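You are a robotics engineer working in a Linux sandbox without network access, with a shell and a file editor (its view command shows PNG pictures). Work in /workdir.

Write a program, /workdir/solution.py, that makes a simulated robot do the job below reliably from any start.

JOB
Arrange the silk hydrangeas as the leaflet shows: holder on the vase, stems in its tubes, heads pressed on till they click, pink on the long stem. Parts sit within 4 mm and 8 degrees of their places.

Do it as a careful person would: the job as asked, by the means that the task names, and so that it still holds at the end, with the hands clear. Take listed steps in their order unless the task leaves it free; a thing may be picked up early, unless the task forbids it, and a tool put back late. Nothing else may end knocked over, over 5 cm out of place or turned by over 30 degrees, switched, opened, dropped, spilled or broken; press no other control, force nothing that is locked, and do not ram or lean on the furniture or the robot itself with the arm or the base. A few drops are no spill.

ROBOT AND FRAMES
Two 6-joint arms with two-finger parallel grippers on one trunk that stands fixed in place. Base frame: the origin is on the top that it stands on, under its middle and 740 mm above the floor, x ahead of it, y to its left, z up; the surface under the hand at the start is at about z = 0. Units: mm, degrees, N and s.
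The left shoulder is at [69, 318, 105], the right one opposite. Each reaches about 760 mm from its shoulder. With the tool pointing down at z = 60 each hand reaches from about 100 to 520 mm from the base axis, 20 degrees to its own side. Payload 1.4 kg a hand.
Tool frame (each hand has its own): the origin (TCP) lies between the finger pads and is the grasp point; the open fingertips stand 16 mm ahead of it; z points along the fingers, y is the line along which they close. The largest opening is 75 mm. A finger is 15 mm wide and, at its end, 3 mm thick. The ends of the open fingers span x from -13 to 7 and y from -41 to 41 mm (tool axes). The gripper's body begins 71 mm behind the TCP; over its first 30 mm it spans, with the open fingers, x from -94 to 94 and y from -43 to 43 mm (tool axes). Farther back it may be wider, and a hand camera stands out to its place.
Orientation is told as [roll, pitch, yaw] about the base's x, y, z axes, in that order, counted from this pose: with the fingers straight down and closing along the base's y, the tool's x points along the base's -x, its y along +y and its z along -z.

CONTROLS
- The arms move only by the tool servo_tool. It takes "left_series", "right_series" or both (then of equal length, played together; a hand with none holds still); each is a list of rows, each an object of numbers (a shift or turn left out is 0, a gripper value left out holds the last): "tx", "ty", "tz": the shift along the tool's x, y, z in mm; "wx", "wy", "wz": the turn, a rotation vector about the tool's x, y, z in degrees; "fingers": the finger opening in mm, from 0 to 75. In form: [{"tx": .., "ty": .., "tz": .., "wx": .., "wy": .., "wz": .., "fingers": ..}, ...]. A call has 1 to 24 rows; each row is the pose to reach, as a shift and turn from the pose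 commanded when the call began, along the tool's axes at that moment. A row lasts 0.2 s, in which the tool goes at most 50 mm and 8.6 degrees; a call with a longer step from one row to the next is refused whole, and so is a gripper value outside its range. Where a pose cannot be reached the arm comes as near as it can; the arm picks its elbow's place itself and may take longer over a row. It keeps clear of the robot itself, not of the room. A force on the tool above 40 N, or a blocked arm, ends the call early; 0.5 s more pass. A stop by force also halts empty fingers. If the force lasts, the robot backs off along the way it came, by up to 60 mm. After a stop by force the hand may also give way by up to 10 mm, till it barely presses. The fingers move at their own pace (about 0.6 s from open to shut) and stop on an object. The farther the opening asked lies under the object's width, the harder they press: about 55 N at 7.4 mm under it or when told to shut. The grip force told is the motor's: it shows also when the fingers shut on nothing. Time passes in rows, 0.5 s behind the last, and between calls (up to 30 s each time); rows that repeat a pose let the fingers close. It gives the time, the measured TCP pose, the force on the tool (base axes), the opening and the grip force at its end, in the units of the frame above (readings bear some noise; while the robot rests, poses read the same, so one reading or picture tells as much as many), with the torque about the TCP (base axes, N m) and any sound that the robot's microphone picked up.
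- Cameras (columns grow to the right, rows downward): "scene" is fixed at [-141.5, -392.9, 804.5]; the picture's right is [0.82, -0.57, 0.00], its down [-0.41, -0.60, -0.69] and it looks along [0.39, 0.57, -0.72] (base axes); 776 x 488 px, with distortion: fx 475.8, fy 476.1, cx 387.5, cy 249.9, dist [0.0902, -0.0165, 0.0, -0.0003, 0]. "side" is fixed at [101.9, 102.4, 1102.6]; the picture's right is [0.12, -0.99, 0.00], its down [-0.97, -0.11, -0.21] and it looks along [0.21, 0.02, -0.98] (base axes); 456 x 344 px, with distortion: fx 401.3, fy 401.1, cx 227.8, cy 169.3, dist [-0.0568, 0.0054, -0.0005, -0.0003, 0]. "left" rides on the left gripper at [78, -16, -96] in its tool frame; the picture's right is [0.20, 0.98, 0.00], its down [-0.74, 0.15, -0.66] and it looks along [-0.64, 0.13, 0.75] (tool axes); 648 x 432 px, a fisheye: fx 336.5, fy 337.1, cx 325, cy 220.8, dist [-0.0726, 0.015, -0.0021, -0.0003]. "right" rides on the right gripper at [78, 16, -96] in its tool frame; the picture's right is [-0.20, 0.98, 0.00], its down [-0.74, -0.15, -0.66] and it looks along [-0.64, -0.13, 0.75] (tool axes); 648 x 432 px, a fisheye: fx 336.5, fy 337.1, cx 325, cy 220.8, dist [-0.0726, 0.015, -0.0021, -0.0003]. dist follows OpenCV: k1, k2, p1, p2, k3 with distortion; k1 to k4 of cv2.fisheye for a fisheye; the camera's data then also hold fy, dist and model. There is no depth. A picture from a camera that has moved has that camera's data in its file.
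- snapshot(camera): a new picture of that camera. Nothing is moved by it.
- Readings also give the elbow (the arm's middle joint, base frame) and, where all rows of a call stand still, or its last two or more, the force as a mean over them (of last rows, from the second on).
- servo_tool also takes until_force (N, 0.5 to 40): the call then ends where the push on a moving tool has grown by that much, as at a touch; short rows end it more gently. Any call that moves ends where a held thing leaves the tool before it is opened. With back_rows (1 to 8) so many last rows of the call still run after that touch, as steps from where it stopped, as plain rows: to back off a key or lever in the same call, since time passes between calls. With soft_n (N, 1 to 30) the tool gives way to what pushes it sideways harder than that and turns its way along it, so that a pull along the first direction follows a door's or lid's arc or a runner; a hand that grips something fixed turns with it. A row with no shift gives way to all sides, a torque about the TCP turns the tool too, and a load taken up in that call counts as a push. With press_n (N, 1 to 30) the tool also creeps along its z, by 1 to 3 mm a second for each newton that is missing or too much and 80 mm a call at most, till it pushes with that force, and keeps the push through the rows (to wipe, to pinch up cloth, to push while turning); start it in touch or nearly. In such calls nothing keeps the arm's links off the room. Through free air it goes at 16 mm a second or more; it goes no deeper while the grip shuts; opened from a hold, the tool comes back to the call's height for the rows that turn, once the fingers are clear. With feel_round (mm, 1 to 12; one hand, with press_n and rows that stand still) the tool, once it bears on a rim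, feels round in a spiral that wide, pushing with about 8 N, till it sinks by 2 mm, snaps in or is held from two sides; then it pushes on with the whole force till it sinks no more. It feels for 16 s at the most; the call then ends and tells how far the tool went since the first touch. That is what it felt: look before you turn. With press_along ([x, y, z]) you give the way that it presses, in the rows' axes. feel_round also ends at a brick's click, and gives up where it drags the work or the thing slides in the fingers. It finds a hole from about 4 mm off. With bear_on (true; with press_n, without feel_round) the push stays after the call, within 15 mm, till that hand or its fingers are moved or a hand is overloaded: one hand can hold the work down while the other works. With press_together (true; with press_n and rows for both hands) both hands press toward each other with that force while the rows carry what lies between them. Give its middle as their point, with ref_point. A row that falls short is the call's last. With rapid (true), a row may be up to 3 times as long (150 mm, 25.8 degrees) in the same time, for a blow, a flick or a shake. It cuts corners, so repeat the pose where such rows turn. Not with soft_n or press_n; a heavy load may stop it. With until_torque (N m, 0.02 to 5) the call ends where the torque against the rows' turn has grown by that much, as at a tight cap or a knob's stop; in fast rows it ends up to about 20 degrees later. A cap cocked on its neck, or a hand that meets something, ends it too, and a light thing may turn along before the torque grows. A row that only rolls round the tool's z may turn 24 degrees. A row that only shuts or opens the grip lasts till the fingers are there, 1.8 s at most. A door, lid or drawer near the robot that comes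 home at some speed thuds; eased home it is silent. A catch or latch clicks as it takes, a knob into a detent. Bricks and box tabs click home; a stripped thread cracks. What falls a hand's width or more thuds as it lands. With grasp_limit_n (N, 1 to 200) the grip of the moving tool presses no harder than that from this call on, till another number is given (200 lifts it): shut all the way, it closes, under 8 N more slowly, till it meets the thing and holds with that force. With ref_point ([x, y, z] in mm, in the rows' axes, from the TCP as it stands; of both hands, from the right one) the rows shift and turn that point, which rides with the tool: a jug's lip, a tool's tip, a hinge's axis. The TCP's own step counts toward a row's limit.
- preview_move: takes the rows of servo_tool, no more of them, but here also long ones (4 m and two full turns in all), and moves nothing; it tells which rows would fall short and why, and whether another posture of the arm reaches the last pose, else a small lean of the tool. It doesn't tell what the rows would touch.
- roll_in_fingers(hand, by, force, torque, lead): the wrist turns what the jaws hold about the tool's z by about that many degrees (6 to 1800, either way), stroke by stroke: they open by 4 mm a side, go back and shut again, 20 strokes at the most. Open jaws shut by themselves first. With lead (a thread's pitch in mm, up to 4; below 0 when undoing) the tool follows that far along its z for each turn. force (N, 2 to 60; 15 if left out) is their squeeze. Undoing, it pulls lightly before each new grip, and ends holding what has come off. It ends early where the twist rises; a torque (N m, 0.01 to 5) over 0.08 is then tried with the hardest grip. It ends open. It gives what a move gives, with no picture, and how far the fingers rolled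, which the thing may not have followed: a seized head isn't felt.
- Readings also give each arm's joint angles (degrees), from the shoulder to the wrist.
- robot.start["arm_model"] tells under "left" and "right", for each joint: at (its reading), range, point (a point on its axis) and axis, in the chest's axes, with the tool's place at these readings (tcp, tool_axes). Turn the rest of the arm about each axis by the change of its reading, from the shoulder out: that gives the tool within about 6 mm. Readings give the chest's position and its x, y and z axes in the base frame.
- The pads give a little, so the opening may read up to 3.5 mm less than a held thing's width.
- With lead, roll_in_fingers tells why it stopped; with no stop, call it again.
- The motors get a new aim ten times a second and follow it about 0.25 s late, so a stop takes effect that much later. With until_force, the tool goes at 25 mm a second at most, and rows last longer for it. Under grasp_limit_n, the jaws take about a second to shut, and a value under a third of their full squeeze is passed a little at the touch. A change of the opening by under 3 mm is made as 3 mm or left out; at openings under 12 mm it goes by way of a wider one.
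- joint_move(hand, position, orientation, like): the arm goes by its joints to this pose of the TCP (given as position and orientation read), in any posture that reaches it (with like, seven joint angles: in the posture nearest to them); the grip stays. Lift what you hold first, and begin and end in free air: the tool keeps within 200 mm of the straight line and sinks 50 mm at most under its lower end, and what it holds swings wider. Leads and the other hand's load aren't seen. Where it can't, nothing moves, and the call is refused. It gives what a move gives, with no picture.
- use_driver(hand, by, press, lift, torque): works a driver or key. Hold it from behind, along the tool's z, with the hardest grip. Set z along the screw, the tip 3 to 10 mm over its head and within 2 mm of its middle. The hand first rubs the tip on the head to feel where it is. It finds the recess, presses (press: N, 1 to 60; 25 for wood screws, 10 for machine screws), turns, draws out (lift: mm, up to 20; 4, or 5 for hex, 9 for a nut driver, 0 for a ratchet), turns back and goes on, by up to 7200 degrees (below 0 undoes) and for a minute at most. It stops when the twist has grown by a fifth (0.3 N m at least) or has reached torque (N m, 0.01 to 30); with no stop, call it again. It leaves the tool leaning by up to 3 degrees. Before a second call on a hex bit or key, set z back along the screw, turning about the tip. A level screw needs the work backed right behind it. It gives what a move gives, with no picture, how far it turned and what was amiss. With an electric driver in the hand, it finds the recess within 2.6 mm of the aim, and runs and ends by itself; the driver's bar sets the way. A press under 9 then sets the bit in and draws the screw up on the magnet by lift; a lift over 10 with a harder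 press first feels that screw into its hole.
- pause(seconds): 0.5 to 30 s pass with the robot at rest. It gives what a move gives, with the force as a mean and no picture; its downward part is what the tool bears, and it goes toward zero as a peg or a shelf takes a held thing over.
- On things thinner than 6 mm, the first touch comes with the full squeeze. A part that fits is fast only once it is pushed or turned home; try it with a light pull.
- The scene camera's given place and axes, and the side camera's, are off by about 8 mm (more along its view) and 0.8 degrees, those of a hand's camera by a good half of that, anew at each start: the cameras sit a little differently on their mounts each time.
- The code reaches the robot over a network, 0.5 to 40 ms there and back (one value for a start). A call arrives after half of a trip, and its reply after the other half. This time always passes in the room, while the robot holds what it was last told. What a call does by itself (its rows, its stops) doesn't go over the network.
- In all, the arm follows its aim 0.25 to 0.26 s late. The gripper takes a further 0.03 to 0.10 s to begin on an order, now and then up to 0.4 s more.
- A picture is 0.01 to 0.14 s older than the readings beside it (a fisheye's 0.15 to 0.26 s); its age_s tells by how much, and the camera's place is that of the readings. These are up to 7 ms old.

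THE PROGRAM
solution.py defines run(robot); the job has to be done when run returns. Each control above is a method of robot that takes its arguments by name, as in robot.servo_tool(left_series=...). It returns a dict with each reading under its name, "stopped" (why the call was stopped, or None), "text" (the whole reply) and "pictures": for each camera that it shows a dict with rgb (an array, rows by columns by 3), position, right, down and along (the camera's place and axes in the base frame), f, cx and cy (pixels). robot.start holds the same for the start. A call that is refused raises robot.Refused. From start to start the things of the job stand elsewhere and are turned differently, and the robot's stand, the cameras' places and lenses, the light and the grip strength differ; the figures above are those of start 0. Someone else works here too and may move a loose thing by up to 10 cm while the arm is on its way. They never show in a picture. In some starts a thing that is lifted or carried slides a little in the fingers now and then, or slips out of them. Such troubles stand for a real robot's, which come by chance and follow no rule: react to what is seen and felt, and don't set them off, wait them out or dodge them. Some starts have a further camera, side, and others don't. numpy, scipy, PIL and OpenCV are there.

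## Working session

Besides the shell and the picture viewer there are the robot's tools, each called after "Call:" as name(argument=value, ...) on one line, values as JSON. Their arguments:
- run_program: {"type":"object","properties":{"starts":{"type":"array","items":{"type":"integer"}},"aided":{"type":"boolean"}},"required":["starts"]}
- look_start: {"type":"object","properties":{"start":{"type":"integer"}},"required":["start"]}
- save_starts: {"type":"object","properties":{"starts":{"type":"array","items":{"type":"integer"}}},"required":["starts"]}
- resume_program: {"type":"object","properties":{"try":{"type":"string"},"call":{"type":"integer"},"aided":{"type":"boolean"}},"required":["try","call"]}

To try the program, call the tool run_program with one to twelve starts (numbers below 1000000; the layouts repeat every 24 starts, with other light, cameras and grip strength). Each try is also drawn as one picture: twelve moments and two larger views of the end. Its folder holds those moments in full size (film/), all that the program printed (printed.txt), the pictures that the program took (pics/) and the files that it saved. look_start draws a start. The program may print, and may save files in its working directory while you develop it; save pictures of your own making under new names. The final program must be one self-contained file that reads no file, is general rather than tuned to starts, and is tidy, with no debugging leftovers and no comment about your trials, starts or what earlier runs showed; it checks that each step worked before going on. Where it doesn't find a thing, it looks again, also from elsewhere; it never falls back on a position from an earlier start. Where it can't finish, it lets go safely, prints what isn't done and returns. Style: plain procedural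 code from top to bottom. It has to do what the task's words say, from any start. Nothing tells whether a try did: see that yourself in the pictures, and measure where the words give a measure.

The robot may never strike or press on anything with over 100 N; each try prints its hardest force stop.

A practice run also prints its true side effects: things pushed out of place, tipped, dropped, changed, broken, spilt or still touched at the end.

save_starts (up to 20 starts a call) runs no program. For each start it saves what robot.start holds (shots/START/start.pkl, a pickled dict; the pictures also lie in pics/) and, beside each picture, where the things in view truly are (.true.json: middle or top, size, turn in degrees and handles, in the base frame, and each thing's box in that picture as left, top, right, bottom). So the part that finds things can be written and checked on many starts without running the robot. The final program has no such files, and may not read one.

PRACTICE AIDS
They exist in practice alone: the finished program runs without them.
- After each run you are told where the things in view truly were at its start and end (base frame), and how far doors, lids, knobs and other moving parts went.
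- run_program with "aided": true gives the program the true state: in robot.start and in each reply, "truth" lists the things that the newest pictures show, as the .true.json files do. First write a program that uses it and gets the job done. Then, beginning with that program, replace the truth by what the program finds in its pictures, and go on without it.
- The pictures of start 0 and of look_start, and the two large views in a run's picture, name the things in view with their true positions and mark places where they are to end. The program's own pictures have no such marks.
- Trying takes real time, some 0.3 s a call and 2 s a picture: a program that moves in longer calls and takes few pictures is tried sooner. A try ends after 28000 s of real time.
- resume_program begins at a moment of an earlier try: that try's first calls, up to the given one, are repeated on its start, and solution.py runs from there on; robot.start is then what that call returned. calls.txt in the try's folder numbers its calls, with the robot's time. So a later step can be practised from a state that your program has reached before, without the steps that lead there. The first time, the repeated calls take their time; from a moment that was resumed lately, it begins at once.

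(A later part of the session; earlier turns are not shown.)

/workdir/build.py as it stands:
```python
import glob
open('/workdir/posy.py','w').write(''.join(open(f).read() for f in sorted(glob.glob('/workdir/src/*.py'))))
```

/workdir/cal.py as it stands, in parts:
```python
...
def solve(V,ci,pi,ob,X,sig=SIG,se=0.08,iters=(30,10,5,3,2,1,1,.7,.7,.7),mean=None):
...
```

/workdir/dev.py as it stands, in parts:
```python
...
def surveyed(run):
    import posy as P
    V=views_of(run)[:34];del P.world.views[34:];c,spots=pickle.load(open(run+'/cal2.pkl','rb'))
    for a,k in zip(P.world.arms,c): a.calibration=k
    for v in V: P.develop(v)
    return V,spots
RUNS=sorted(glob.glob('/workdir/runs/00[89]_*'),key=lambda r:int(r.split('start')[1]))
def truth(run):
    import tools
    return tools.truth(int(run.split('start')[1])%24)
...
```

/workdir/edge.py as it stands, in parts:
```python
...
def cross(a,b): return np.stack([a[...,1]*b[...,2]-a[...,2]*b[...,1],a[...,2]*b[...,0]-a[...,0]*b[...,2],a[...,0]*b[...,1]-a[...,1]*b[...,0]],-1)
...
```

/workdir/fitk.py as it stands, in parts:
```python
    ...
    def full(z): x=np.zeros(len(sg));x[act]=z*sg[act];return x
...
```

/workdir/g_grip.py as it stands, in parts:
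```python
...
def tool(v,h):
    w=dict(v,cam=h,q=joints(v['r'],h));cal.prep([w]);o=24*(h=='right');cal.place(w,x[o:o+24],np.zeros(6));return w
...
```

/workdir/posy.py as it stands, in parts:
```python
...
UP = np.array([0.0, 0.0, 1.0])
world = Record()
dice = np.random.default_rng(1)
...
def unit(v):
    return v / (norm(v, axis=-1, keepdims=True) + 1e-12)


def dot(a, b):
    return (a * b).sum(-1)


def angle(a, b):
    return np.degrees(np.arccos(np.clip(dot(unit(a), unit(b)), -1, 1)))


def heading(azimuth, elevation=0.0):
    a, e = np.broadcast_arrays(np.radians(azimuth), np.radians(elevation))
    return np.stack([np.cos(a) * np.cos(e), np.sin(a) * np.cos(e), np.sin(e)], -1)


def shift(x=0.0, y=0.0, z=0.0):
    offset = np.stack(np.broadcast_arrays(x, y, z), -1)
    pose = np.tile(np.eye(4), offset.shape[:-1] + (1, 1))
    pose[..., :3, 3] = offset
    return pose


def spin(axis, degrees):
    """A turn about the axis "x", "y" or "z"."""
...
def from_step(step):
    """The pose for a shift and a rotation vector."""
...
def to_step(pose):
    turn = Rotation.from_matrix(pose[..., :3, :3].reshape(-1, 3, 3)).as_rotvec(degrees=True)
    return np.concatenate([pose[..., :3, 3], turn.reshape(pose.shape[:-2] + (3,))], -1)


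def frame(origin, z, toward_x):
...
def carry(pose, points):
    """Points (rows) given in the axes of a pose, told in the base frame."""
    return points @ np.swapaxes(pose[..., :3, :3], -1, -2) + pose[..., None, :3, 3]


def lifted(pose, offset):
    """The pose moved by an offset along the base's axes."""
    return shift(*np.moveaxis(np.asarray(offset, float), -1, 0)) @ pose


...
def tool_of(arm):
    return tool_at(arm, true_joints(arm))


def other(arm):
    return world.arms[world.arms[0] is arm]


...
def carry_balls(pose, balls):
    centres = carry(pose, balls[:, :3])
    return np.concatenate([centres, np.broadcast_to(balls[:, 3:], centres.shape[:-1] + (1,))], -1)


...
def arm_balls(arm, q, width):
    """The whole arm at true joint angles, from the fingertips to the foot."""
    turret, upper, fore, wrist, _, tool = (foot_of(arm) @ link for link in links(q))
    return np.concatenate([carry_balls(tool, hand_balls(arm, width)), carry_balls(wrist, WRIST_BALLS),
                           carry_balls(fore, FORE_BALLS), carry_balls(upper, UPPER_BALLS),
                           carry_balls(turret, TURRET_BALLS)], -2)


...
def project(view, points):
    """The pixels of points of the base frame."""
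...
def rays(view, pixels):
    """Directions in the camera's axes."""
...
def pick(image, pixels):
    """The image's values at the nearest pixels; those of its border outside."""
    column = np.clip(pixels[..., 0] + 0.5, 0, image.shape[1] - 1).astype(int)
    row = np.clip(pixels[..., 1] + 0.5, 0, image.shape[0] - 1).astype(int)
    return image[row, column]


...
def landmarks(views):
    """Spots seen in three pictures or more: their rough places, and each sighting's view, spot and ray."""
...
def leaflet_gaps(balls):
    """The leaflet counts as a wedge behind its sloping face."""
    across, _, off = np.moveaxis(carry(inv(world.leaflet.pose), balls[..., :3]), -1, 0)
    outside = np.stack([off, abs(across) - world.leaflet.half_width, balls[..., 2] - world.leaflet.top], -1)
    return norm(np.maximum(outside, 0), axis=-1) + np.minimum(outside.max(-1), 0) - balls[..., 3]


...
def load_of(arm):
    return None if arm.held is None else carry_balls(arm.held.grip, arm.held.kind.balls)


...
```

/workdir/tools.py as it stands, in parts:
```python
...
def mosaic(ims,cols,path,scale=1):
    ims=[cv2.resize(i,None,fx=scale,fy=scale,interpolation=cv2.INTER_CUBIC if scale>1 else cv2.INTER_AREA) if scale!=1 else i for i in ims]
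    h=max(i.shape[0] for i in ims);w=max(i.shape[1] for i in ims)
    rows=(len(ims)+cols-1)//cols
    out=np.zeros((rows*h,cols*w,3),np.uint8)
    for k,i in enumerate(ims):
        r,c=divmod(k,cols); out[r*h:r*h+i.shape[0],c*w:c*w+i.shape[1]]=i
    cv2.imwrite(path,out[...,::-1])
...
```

View /workdir/tmp/a.png

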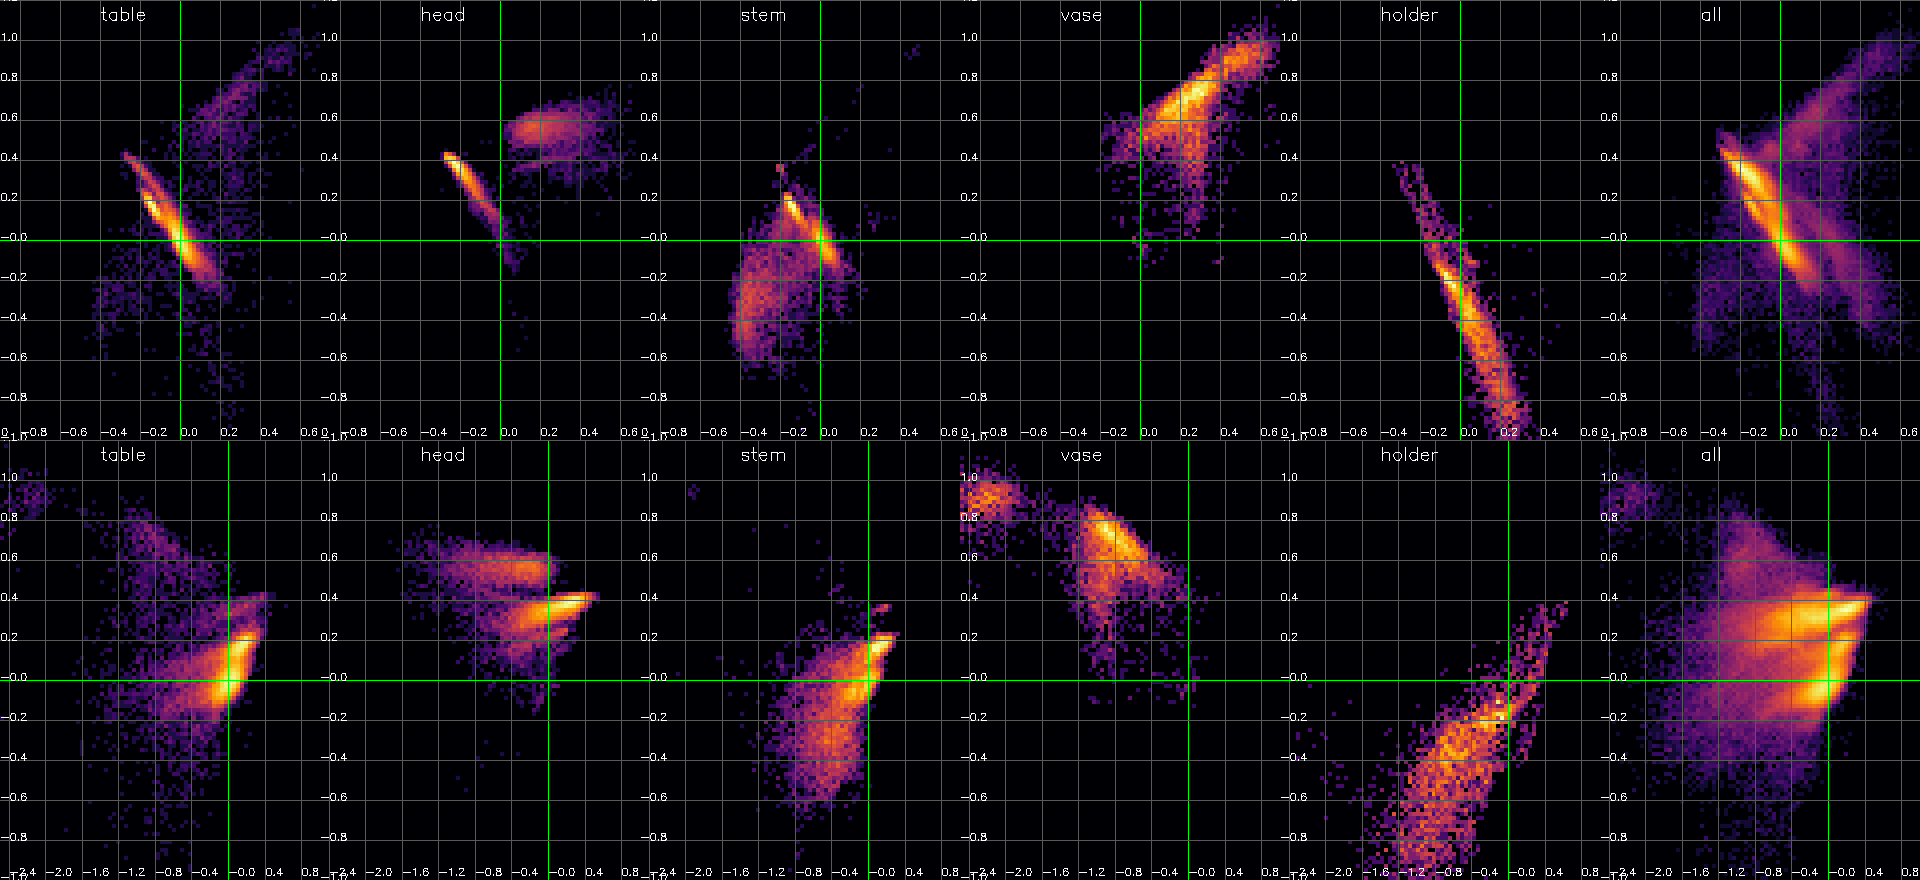

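```bash
cd /workdir && cat > t7.py <<'E'
import dev,tools,sys,pickle
from posy import *
def masks(v):
    red,green,blue=np.moveaxis(np.log(cv2.GaussianBlur(v.rgb.astype(np.float32),(0,0),.8)+6),-1,0)
    a,b=red-green,blue-green;tint=.84*a+.54*b;warm=.54*a-.84*b
    tint-=np.median(tint[v.clear&(abs(tint)<.1)])
    rough=cv2.GaussianBlur(abs(green-cv2.GaussianBlur(green,(0,0),2.5)),(0,0),3)
    return dict(green=(tint<-.15)&(a<.08),gold=(tint<-.085)&(a>.08),purple=(tint>.15)&(b>-.2),white=(abs(tint)<.1)&(warm<.24)&(green>4.1)&(rough>.02))
ims=[]
for i,ks in ((0,(1,2,10,24)),(3,(3,8,26,31)),(7,(4,9,27,32)),(8,(2,11,25,31))):
  V,spots=dev.surveyed(dev.RUNS[i])
  for k in ks:
    v=V[k];m=masks(v);im=(v.rgb*.5).astype(np.uint8)
    for n,c in dict(green=(0,255,0),gold=(255,255,0),purple=(255,0,255),white=(0,255,255)).items(): im[m[n]&v.clear]=c
    ims.append(im[::-1,::-1])
tools.mosaic(ims,4,'tmp/a.png',.75)
E
python t7.py
```

```text
(no output)
```

View /workdir/tmp/a.png

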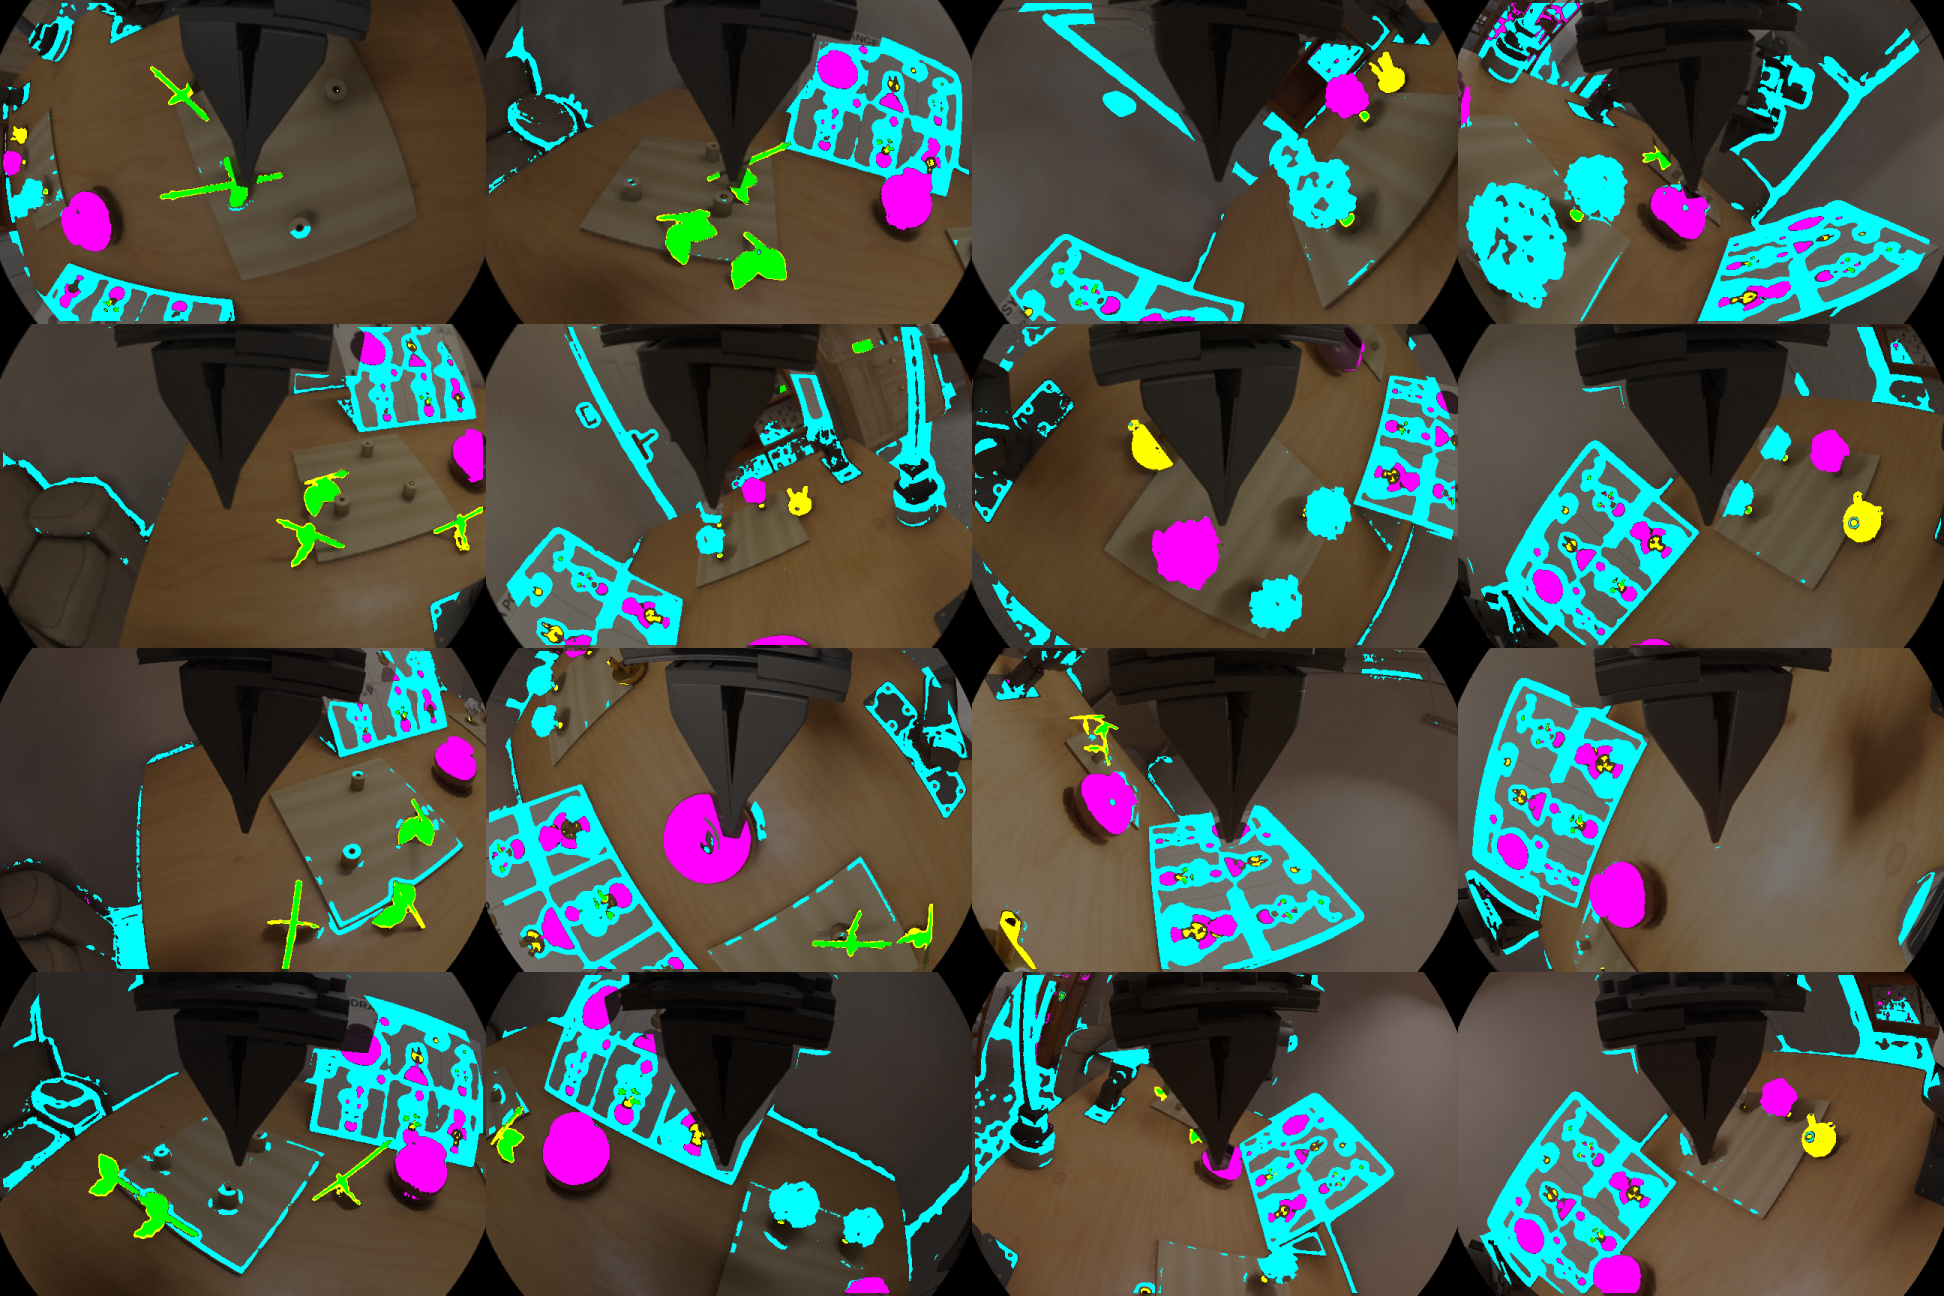

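```bash
cd /workdir && cat > src/45_parts.py <<'E'
# ---------------------------------------------------------------- the parts

# Each kind has balls that fill it and rods whose edges can be seen. Its z runs up through it, from the
# vase's rim, the underside of the holder's disc, a stem's foot or the mouth of a head's socket.
# A stem's x points between its leaves, and a tube's x outward.
TUBES = spin("z", np.array([0, 120, 240])) @ shift(22, 0, 42.5) @ spin("y", 17)
VASE_HEIGHT, PLUG, TUBE_DEPTH, PIN, BLOOM = 80.0, 9.5, 30.0, 10.5, 44.0
GREEN, GOLD, PURPLE, WHITE = range(4)


def ring(count, radius, z, size):
    return np.c_[radius * heading(np.arange(count) * 360 / count) + z * UP, np.full(count, size)]


def rod(low, high, radius, sides=0, low_rim=0, high_rim=0, pose=np.eye(4), hollow=False):
    """A cylinder along z, and how many points of each side and of each rim are looked for."""
    marks = [(low + (high - low) * (k + 0.5) / sides, 0, side) for k in range(sides) for side in (-1, 1)]
    for z, end, count in ((low, -1, low_rim), (high, 1, high_rim)):
        marks += [(z, end, 2 * np.pi * (k + 0.5) / count) for k in range(count)]
    return Record(pose=pose, low=low, high=high, radius=radius, hollow=hollow, marks=np.array(marks).reshape(-1, 3))


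def stem_kind(name, length):
    leaves = [(*(out * heading(side * 33) + (42 + 0.16 * out) * UP), size)
              for side in (-1, 1) for out, size in ((12, 3), (21, 4), (30, 4), (39, 4), (47, 3))]
    neck = length - PIN
    return Record(name=name, colour=GREEN, length=length, core=(0, 0, 42, 3.3),
                  balls=np.vstack([np.linspace((0, 0, 3, 3.3), (0, 0, length - 3, 3.3), int(length / 7)), leaves]),
                  rods=[rod(0, neck - 6, 3.3, int(length / 5), 8), rod(neck - 2, neck, 4.6, 1, 0, 8),
                        rod(neck + 1, length, 2.2, 3, 0, 6)])


def head_kind(name, colour):
    return Record(name=name, colour=colour, core=(0, 0, BLOOM, 22),
                  balls=np.array([(0, 0, BLOOM, 27), (0, 0, 5, 5.5), (0, 0, 11, 5.5)]),
                  rods=[rod(0, 12, 6, 5, 14)])


VASE = Record(name="vase", colour=PURPLE, core=(0, 0, -36, 40),
              balls=np.vstack([ring(12, 27, -4, 4), ring(8, 26, -40, 28)]),
              rods=[rod(-4, 0, 30.8, 0, 0, 40), rod(-1, 0, 24, 0, 0, 40, hollow=True)])
HOLDER = Record(name="holder", colour=GOLD, core=(0, 0, 8, 12),
                balls=np.vstack([ring(9, 23.5, 5, 5.5), ring(6, 13, 0.3, 9.5), *carry_balls(
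                    TUBES, np.array([(0, 0, z, 6.9) for z in (-6, -15, -24)]))]),
                rods=[rod(0, 9.6, 29, 1, 36, 36), rod(-PLUG, 0, 22, 2, 30)]
                + [rod(-36, 0, 6.9, 8, 0, 14, tube) for tube in TUBES])
LONG_STEM, SHORT_STEM = stem_kind("long stem", 136.0), stem_kind("short stem", 99.0)
PINK_HEAD, WHITE_HEAD = head_kind("pink head", PURPLE), head_kind("white head", WHITE)


def pose_of(part, view=None):
    """Where a part is, or was at the time of a picture. A held part's own pose counts from the tool."""
    return carrier_of(part, view) @ part.pose


def carrier_of(part, view):
    if part.arm is None:
        return np.eye(4)
    return tool_of(part.arm) if view is None else view.states[part.arm.name].tool


def balls_of(part, view=None):
    return carry_balls(pose_of(part, view), part.kind.balls)


E
cat > src/46_find.py <<'E'
# ---------------------------------------------------------------- finding a part by its colour

def colour_depths(view):
    """For each colour, how many pixels deep each pixel lies in a patch of it; below 0 outside."""
    if not hasattr(view, "depths"):
        view.smooth = cv2.GaussianBlur(view.rgb.astype(np.float32), (0, 0), 0.7)
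        red, green, blue = np.moveaxis(np.log(view.smooth + 6), -1, 0)
        red, blue = red - green, blue - green
        tint, warmth = 0.84 * red + 0.54 * blue, 0.54 * red - 0.84 * blue  # wood and greys have no tint
        tint -= np.median(tint[view.clear & (abs(tint) < 0.12)])
        grain = cv2.GaussianBlur(abs(green - cv2.GaussianBlur(green, (0, 0), 2.5)), (0, 0), 3)
        masks = [(tint < -0.11) & (red < 0.2), (tint < -0.085) & (red > 0.08), tint > 0.14,
                 (abs(tint) < 0.1) & (warmth < 0.24) & (green > 4.1) & (grain > 0.02)]
        depths = []
        for mask in masks:
            holes = ndimage.label(~mask)[0]
            mask = (mask | (np.bincount(holes.ravel()) < 250)[holes]).astype(np.uint8)
            inside, outside = (cv2.distanceTransform(m, cv2.DIST_L2, 5) for m in (mask, 1 - mask))
            depths.append(np.clip(inside - outside + 0.5 - mask, -200, 200).astype(np.float16))
        view.depths = np.stack(depths, -1)
    return view.depths


def in_the_way(part, view):
    """Balls for the other arm and the other parts at the time of a picture."""
    state = view.states[other(view.arm).name]
    return np.vstack([arm_balls(other(view.arm), state.joints, state.width)]
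                     + [balls_of(p, view) for p in world.parts if p is not part])


def evidence(part, views):
    """For each picture: the camera as seen from what carries the part, and the colours' depths.

    They are NaN where something else may hide the part or account for the colour.
    """
    found = []
    for view in views:
        taken, balls = (~view.clear).astype(np.uint8), in_the_way(part, view)
        ways = balls[:, :3] - view.camera[:3, 3]
        balls, ways = balls[angle(ways, view.camera[:3, 2]) < 70], ways[angle(ways, view.camera[:3, 2]) < 70]
        for pixel, size in zip(project(view, balls[:, :3]), view.focal[0] * balls[:, 3] / norm(ways, axis=1)):
            cv2.circle(taken, pixel.round().astype(int).tolist(), int(size + 1), 1, -1)
        depths = colour_depths(view)[..., [part.kind.colour, GREEN]]
        depths[taken > 0] = np.nan
        found.append(Record(camera=inv(carrier_of(part, view)) @ view.camera, lens=view.lens,
                            focal=view.focal, centre=view.centre, depths=depths))
    return found


def agreement(balls, pictures, slack, sockets=0):
    """From -1 to 1: how well sets of balls lie within their colour. The last few may be a head's socket."""
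    total, seen = 0, 0
    for picture in pictures:
        scale = norm(balls[..., :3] - picture.camera[:3, 3], axis=-1) / picture.focal[0]
        misses = balls[..., 3:] - pick(picture.depths, project(picture, balls[..., :3])) * scale[..., None]
        own, green = np.moveaxis(2 / (1 + (np.maximum(misses, 0) / (slack + scale[..., None])) ** 2) - 1, -1, 0)
        if sockets:
            own[..., -sockets:] = 0.3 * np.maximum(green, np.minimum(own, 0))[..., -sockets:]
        weight = np.isfinite(own) / (0.4 + scale) ** 2
        total, seen = total + np.nan_to_num(own) * weight, seen + weight
    return (total / (seen + 0.7)).mean(-1)


def best_pose(kind, seeds, pictures, reach):
    """Breeds poses for a kind from seeds, in steps that shrink from reach. Returns the best and its score."""
    core = shift(*kind.core[:3])
    sockets = 2 * (kind in (PINK_HEAD, WHITE_HEAD))
    freedom = np.array([1, 1, 0.1, 0, 0, 0] if kind is VASE else [1, 1, 1, 1.6, 1.6, 3])
    poses = seeds
    for size in np.geomspace(reach, 0.25, 16):
        scores = agreement(carry_balls(poses, kind.balls), pictures, 1.0 + size, sockets)
        order = np.argsort(-scores)[:25]
        best, score = poses[order[0]], scores[order[0]]
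        steps = dice.normal(size=(10, len(order), 6)) * freedom * size * np.linspace(0, 0.8, 10)[:, None, None]
        poses = (poses[order] @ core @ from_step(steps) @ inv(core)).reshape(-1, 4, 4)
    return best, score


def on_table(points):
    x, y, z = np.moveaxis(points, -1, 0)
    return (x > 20) & (x < 720) & (abs(y) < 780) & (z > -5) & (leaflet_gaps(np.insert(points, 3, 0, -1)) > 12)


def search(part, views):
    """Looks for a loose part all over the table. Sets its pose and returns the score."""
    kind, points = part.kind, []
    pictures = evidence(part, views)
    for view, picture in zip(views, pictures):
        pixels = np.argwhere(picture.depths[..., 0] > 0.015 * kind.core[3] * 30)[:, ::-1]
        ways = rays(view, dice.permutation(pixels)[:1500]) @ view.camera[:3, :3].T
        ways = ways[ways[:, 2] < -0.1]
        drops = dice.uniform(0, 90, len(ways)) - view.camera[2, 3]
        points.append(view.camera[:3, 3] + ways * (drops / ways[:, 2])[:, None])
    points = np.vstack(points)
    points = points[on_table(points)]
    votes = agreement(np.insert(points, 3, kind.core[3], 1)[:, None], pictures, 3.0)
    points, best = points[np.argsort(-votes)][:np.sum(votes > 0.1)], -1
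    for _ in range(5):
        if len(points) == 0:
            break
        near = norm(points - points[0], axis=1) < 45
        centres = dice.choice(points[near][:40], 1500)
        turns = from_step(np.c_[0 * centres, Rotation.random(len(centres), dice).as_rotvec(degrees=True)])
        if kind is VASE:
            centres[:, 2], turns = VASE_HEIGHT + kind.core[2], np.eye(4)
        showing = [p for p in pictures if np.isfinite(pick(p.depths, project(p, points[0]))[0])]
        showing.sort(key=lambda p: norm(p.camera[:3, 3] - points[0]))
        pose, score = best_pose(kind, lifted(turns, centres) @ inv(shift(*kind.core[:3])), showing[:10], 12)
        if score > best:
            part.pose, best = pose, score
        points = points[~near]
    return best


def track(part, views, reach=4.0):
    """Looks for a part near where it should be. Sets its pose and returns the score."""
    part.pose, score = best_pose(part.kind, part.pose[None], evidence(part, views), reach)
    return score


def find_leaflet(spots):
    """The leaflet is the sloping plane ahead that holds the most landmarks."""
    spots = spots[(spots[:, 0] > 400) & (spots[:, 0] < 760) & (spots[:, 2] > 15) & (spots[:, 2] < 290)]
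    trios = dice.choice(spots, (3000, 3))
    normals = unit(np.cross(trios[:, 1] - trios[:, 0], trios[:, 2] - trios[:, 0]))
    normals *= np.sign(normals[:, 2:])
    inliers = abs(normals @ spots.T - dot(normals, trios[:, 0])[:, None]) < 3
    best = np.argmax(inliers.sum(1) * (angle(normals, heading(180, 34)) < 22))
    face = frame(spots[inliers[best]].mean(0), normals[best], np.cross(UP, normals[best]))
    low, high = np.percentile(carry(inv(face), spots[inliers[best]])[:, 0], [1, 99])
    world.leaflet = Record(pose=face @ shift((low + high) / 2), half_width=420 - (high - low) / 2, top=272)


def find_sockets(views):
    """The empty wooden sockets on the stems' board show as dark dots at the height of their tops."""
    grid = np.stack(np.meshgrid(np.arange(60, 700, 2.0), np.arange(-100, 780, 2.0), [34.0]), -1)[:, :, 0]
    total, seen = 0, 0
    for view in views:
        light = np.log(view.smooth[..., 0] + 6)
        dots = cv2.morphologyEx(light, cv2.MORPH_BLACKHAT, np.ones((13, 13)))
        dots = cv2.dilate(np.minimum(dots, 0.8) * (colour_depths(view)[..., :WHITE].max(-1) < 1), np.ones((5, 5)))
        pixels, ways = project(view, grid), view.camera[:3, 3] - grid
        good = pick(view.clear, pixels) & (norm(ways, axis=-1) < 450) & (unit(ways)[..., 2] > 0.45)
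        total, seen = total + good * pick(dots, pixels), seen + good
    votes, balls = cv2.GaussianBlur(total / (seen + 1.5) * on_table(grid), (0, 0), 1), []
    world.debug = votes
    for _ in range(3):
        x, y, _ = top = grid.reshape(-1, 3)[votes.argmax()]
        balls += [(x, y, z, 11) for z in (14, 25)]
        votes[norm(grid - top, axis=-1) < 40] = 0
    return np.array(balls)


# ---------------------------------------------------------------- measuring parts by their outlines

def outline(kind, eye):
    """Points on a kind's visible edges, and the edges' directions, all in its own axes."""
    points, along = [], []
    for piece in kind.rods:
        x, y, height = carry(inv(piece.pose), eye[None])[0]
        z, end, turn = piece.marks.T
        grazing = np.arccos(min(piece.radius / np.hypot(x, y), 1))
        shown = (end == 0) | (np.cos(turn) > np.cos(grazing)) | (end * (height - z) > 0)
        if piece.hollow:
            shown = end * (height - z) > 0.15 * np.hypot(x, y)
        outward = heading(np.degrees(np.arctan2(y, x) + np.where(end == 0, turn * grazing, turn)))
        points.append(carry(piece.pose, piece.radius * outward + z[:, None] * UP)[shown])
        along.append(np.where(end[:, None] == 0, UP, np.cross(UP, outward))[shown] @ piece.pose[:3, :3].T)
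    return np.vstack(points), np.vstack(along)


def hidden(points, eye, rods, balls):
    """Whether a rod (with its pose) or a ball stands between each point and the eye."""
    ways, length = unit(eye - points), norm(eye - points, axis=1)
    offsets = balls[:, None, :3] - points
    ahead = dot(offsets, ways)
    covered = (ahead > balls[:, 3:]) & (ahead < length) & (dot(offsets, offsets) - ahead ** 2 < balls[:, 3:] ** 2)
    covered = covered.any(0)
    for piece, pose in rods:
        start, way = carry(inv(pose), points), ways @ pose[:3, :3] + 1e-9
        a, b = dot(way[:, :2], way[:, :2]), dot(start[:, :2], way[:, :2])
        root = np.sqrt(np.maximum(b ** 2 - a * (dot(start[:, :2], start[:, :2]) - (piece.radius - 0.3) ** 2), 0))
        ends = (np.array([[piece.low + 0.3], [piece.high - 0.3]]) - start[:, 2]) / way[:, 2]
        covered |= np.minimum((root - b) / a, ends.max(0)) > np.maximum((-root - b) / a, ends.min(0)).clip(0)
    return covered


def find_edges(part, view, offset, span):
    """For the part's visible outline: how far off, up to span pixels, the picture's edges lie, and the slopes
    of that distance by the part's pose and by the picture's offset. NaN where there is no edge."""
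    pose, eye = pose_of(part, view), view.camera[:3, 3]
    points, along = outline(part.kind, carry(inv(pose), eye[None])[0])
    pixels = project(view, carry(pose, points))
    rods = [(piece, pose_of(p, view) @ piece.pose) for p in world.parts for piece in p.kind.rods
            if not piece.hollow and (p.kind is not VASE or p is not part)]
    balls = np.vstack([in_the_way(part, view), carry_balls(pose, part.kind.balls)])
    shown = pick(view.clear, pixels) & ~hidden(carry(pose, points), eye, rods, balls - [0, 0, 0, 1])
    points, along, pixels = points[shown], along[shown], pixels[shown]
    if not shown.any():
        return np.zeros(0), np.zeros((0, 8))
    slopes = (project(view, carry(pose, points + 0.01 * np.eye(3)[:, None])) - pixels) / 0.01
    tangent = unit(np.einsum("inj,ni->nj", slopes, along))
    normal = tangent[:, ::-1] * [1, -1]
    steps = np.arange(-span - 1, span + 1.01, 0.25)
    line = (pixels + offset)[:, None] + steps[:, None] * normal[:, None]
    profile = sum(cv2.remap(view.smooth, (line + k * tangent[:, None]).astype(np.float32), None, cv2.INTER_LINEAR)
                  for k in (-1, 0, 1)) / 3
    contrast = norm(profile[:, 6:] - profile[:, :-6], axis=2)
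    before, middle, after = contrast[:, :-2], contrast[:, 1:-1], contrast[:, 2:]
    where = steps[4:-4] + 0.125 * (after - before) / np.maximum(2 * middle - before - after, 1e-6)
    appeal = np.sqrt(middle) * np.exp(-0.5 * (steps[4:-4] / span) ** 2)
    appeal *= (middle >= np.maximum(before, after)) & (middle > 5)
    misses = np.where(appeal.any(1), where[np.arange(len(where)), appeal.argmax(1)], np.nan)
    gradient = np.einsum("inj,nj->ni", slopes, normal)
    return misses, np.c_[gradient, np.radians(np.cross(points, gradient)), normal]


def measure(parts, views, spreads):
    """Fits the parts' poses to the edges in the pictures; each may move by about its spread, and each
    picture may be off a little for all of them alike. Notes on each part what share of its outline fits."""
    count = 6 * len(parts)
    stiffness = np.r_[np.repeat(spreads, 6) * np.tile([1, 1, 1, 1.5, 1.5, 1.5], len(parts)),
                      np.full(2 * len(views), 0.8)] ** -2.0
    moved = np.zeros(len(stiffness))
    for view in views:
        colour_depths(view)
    for span in (5, 3.5, 2.5, 2, 1.5):
        misses, rows, owners = [], [], []
        for i, part in enumerate(parts):
            for k, view in enumerate(views):
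                slots = np.r_[6 * i:6 * i + 6, count + 2 * k, count + 2 * k + 1]
                miss, slopes = find_edges(part, view, moved[slots[6:]], span)
                misses, owners = misses + [miss], owners + [i] * len(miss)
                rows.append(slopes @ np.eye(len(moved))[slots])
        misses, rows, step = np.nan_to_num(np.concatenate(misses), nan=99), np.vstack(rows), 0 * moved
        for _ in range(6):
            weights = (1 + ((misses - rows @ step) / (0.5 * span)) ** 2) ** -2 / (0.35 * span) ** 2
            normal = (rows.T * weights) @ rows + np.diag(stiffness)
            step = np.linalg.solve(normal, rows.T @ (weights * misses) - stiffness * moved)
        moved += step
        for i, part in enumerate(parts):
            part.pose = part.pose @ from_step(step[6 * i:6 * i + 6])
    fitting = abs(misses - rows @ step) < 0.8
    for i, part in enumerate(parts):
        part.fit = fitting[np.equal(owners, i)].sum() / (owners.count(i) + 5)
    world.debug = moved[count:].reshape(-1, 2)
    return inv(normal)


def showing(point, views, count=10):
    """The nearest pictures that have a point in view."""
    views = [view for view in views if pick(view.clear, project(view, point))]
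    return sorted(views, key=lambda view: norm(view.camera[:3, 3] - point))[:count]


E
cat > t8.py <<'E'
import os;os.environ['OMP_NUM_THREADS']='1';os.environ['OPENBLAS_NUM_THREADS']='1'
import dev,tools,sys,pickle,time
from posy import *
cv2.setNumThreads(1)
for i in map(int,sys.argv[1:]):
  run=dev.RUNS[i];V,spots=dev.surveyed(run);T=dev.truth(run);t0=time.time()
  find_leaflet(spots);L=world.leaflet;print(run[-8:],'leaflet',L.pose[:3,3],L.pose[:3,2],round(L.half_width))
  for kind in (VASE,PINK_HEAD,HOLDER,WHITE_HEAD,WHITE_HEAD,LONG_STEM,SHORT_STEM,SHORT_STEM):
    p=Record(kind=kind,arm=None,pose=None);t=time.time();s=search(p,V)
    if p.pose is None: print(kind.name,'NONE');continue
    world.parts.append(p);a=p.pose.copy();W=showing(carry(p.pose,np.array([kind.core[:3]]))[0],V);t1=time.time();measure([p],W,[3])
    c={'vase':(0,0,-40),'holder':(0,0,17.5),'head':(0,0,35.5)}.get(kind.name.split()[-1]) or (19.5,0,kind.length/2)
    c=carry(p.pose,np.array([c]))[0];tt=min((t for t in T if kind.name.split()[-1] in t['name']),key=lambda t:norm(c-t['centre']))
    print('  %-11s %.2f fit %.2f n %2d'%(kind.name,s,p.fit,len(W)),'err',c-tt['centre'],'tilt %.0f/%d'%(angle(p.pose[:3,2],UP),tt['tilt']),tt['name'][:5],'moved',to_step(inv(a)@p.pose).round(1),'%.1fs %.1fs'%(t1-t,time.time()-t1))
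  t=time.time();S=find_sockets(V);print(S[::2,:2].tolist(),time.time()-t);cv2.imwrite(f'tmp/s{i}.png',world.debug*500)
  pickle.dump([p.pose for p in world.parts],open(run+'/parts.pkl','wb'))
E
sed -i 's/carry_balls(arm.held.grip, arm.held.kind.balls)/carry_balls(arm.held.pose, arm.held.kind.balls)/' src/50_path.py
sed -i 's/2 \* (kind in (PINK_HEAD, WHITE_HEAD))/2 * kind.name.endswith("head")/' src/46_find.py
python build.py; python t8.py 0 1
```

```text
8_start0 leaflet [590.48 184.45 121.71] [-0.86 -0.03  0.51] 239
  vase        0.58 fit 0.82 n 10 err [-13.04   1.59  -3.9 ] tilt 2/0 posy  moved [ 2.9  0.7 -1.  -0.9  1.2  0. ] 2.7s 0.1s
  pink head   0.07 fit 0.60 n 10 err [-9.3   5.11  2.09] tilt 18/0 hydra moved [-1.  -0.7  2.1  2.9 -0.3  0. ] 0.5s 0.1s
  holder      0.61 fit 0.69 n 10 err [-10.97   0.81   0.52] tilt 10/11 stem  moved [-0.8  0.4  3.3  1.9  1.4 -1.2] 0.9s 0.4s
  white head  0.23 fit 0.55 n  6 err [-115.54 -539.85   -4.41] tilt 37/0 hydra moved [-0.3  5.1  0.6  0.1 -0.2  0. ] 0.8s 0.1s
  white head  0.24 fit 0.52 n  7 err [ -93.14 -442.86  -29.73] tilt 87/0 hydra moved [-0.4  0.   2.5  3.1  5.   0.1] 0.8s 0.1s
  long stem   0.55 fit 0.68 n 10 err [-17.18   9.09  -8.54] tilt 49/50 long  moved [-0.4 -0.3  0.5 -0.5  0.3  0. ] 5.0s 0.6s
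  short stem  0.69 fit 0.66 n 10 err [-13.36   1.64  -0.17] tilt 124/57 short moved [-0.2 -0.3 -3.3 -0.7  0.5  0. ] 3.5s 0.4s
  short stem  0.69 fit 0.69 n  7 err [-14.08   0.72  -0.78] tilt 129/51 short moved [-0.1  1.3 -3.   1.2  0.4 -0. ] 3.3s 0.4s
[[252.0, 560.0], [286.0, 446.0], [514.0, 100.0]] 3.830592393875122
8_start1 leaflet [599.62 -13.34 137.45] [-0.86  0.02  0.51] 228
  vase        0.60 fit 0.73 n 10 err [-9.87  4.96 -2.48] tilt 1/0 posy  moved [0.8 0.1 0.5 0.3 0.7 0. ] 2.4s 0.2s
  pink head   0.17 fit 0.73 n  9 err [-4.2  -0.79 -2.53] tilt 11/0 hydra moved [-0.5  3.  -0.7 -2.7 -2.5  0. ] 0.3s 0.1s
  holder      0.56 fit 0.74 n 10 err [-4.96  1.92 -0.28] tilt 1/0 stem  moved [ 0.9  1.2  2.5  0.5 -0.1 -1.5] 0.4s 0.2s
  white head  0.24 fit 0.48 n  7 err [ -85.88 -272.84  -38.63] tilt 96/0 hydra moved [-3.1 -0.5  1.2 -1.8  0.4 -0. ] 0.6s 0.1s
  white head  0.22 fit 0.42 n  5 err [-141.2  -293.25  -41.5 ] tilt 139/0 hydra moved [ 1.5  0.1  0.5  2.2 -0.4 -0. ] 0.6s 0.1s
  long stem   0.48 fit 0.54 n 10 err [-31.3    0.46  12.7 ] tilt 49/50 short moved [ 1.1 -0.1  0.7  0.2 -0.3  0. ] 1.6s 0.2s
  short stem  0.40 fit 0.68 n  9 err [-16.18   1.22   0.22] tilt 131/50 short moved [ 1.9 -0.3 -0.3  0.5 -0.1 -0. ] 1.6s 0.2s
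  short stem  0.35 fit 0.28 n 10 err [ -6.52  -1.56 -10.53] tilt 45/50 short moved [ 1.4 -0.4 -0.5 -0.6  0.1 -0. ] 1.5s 0.2s
[[280.0, 216.0], [278.0, 338.0], [398.0, 250.0]] 1.4618816375732422[ WARN:0@25.190] global loadsave.cpp:1063 imwrite_ Unsupported depth image for selected encoder is fallbacked to CV_8U.
```

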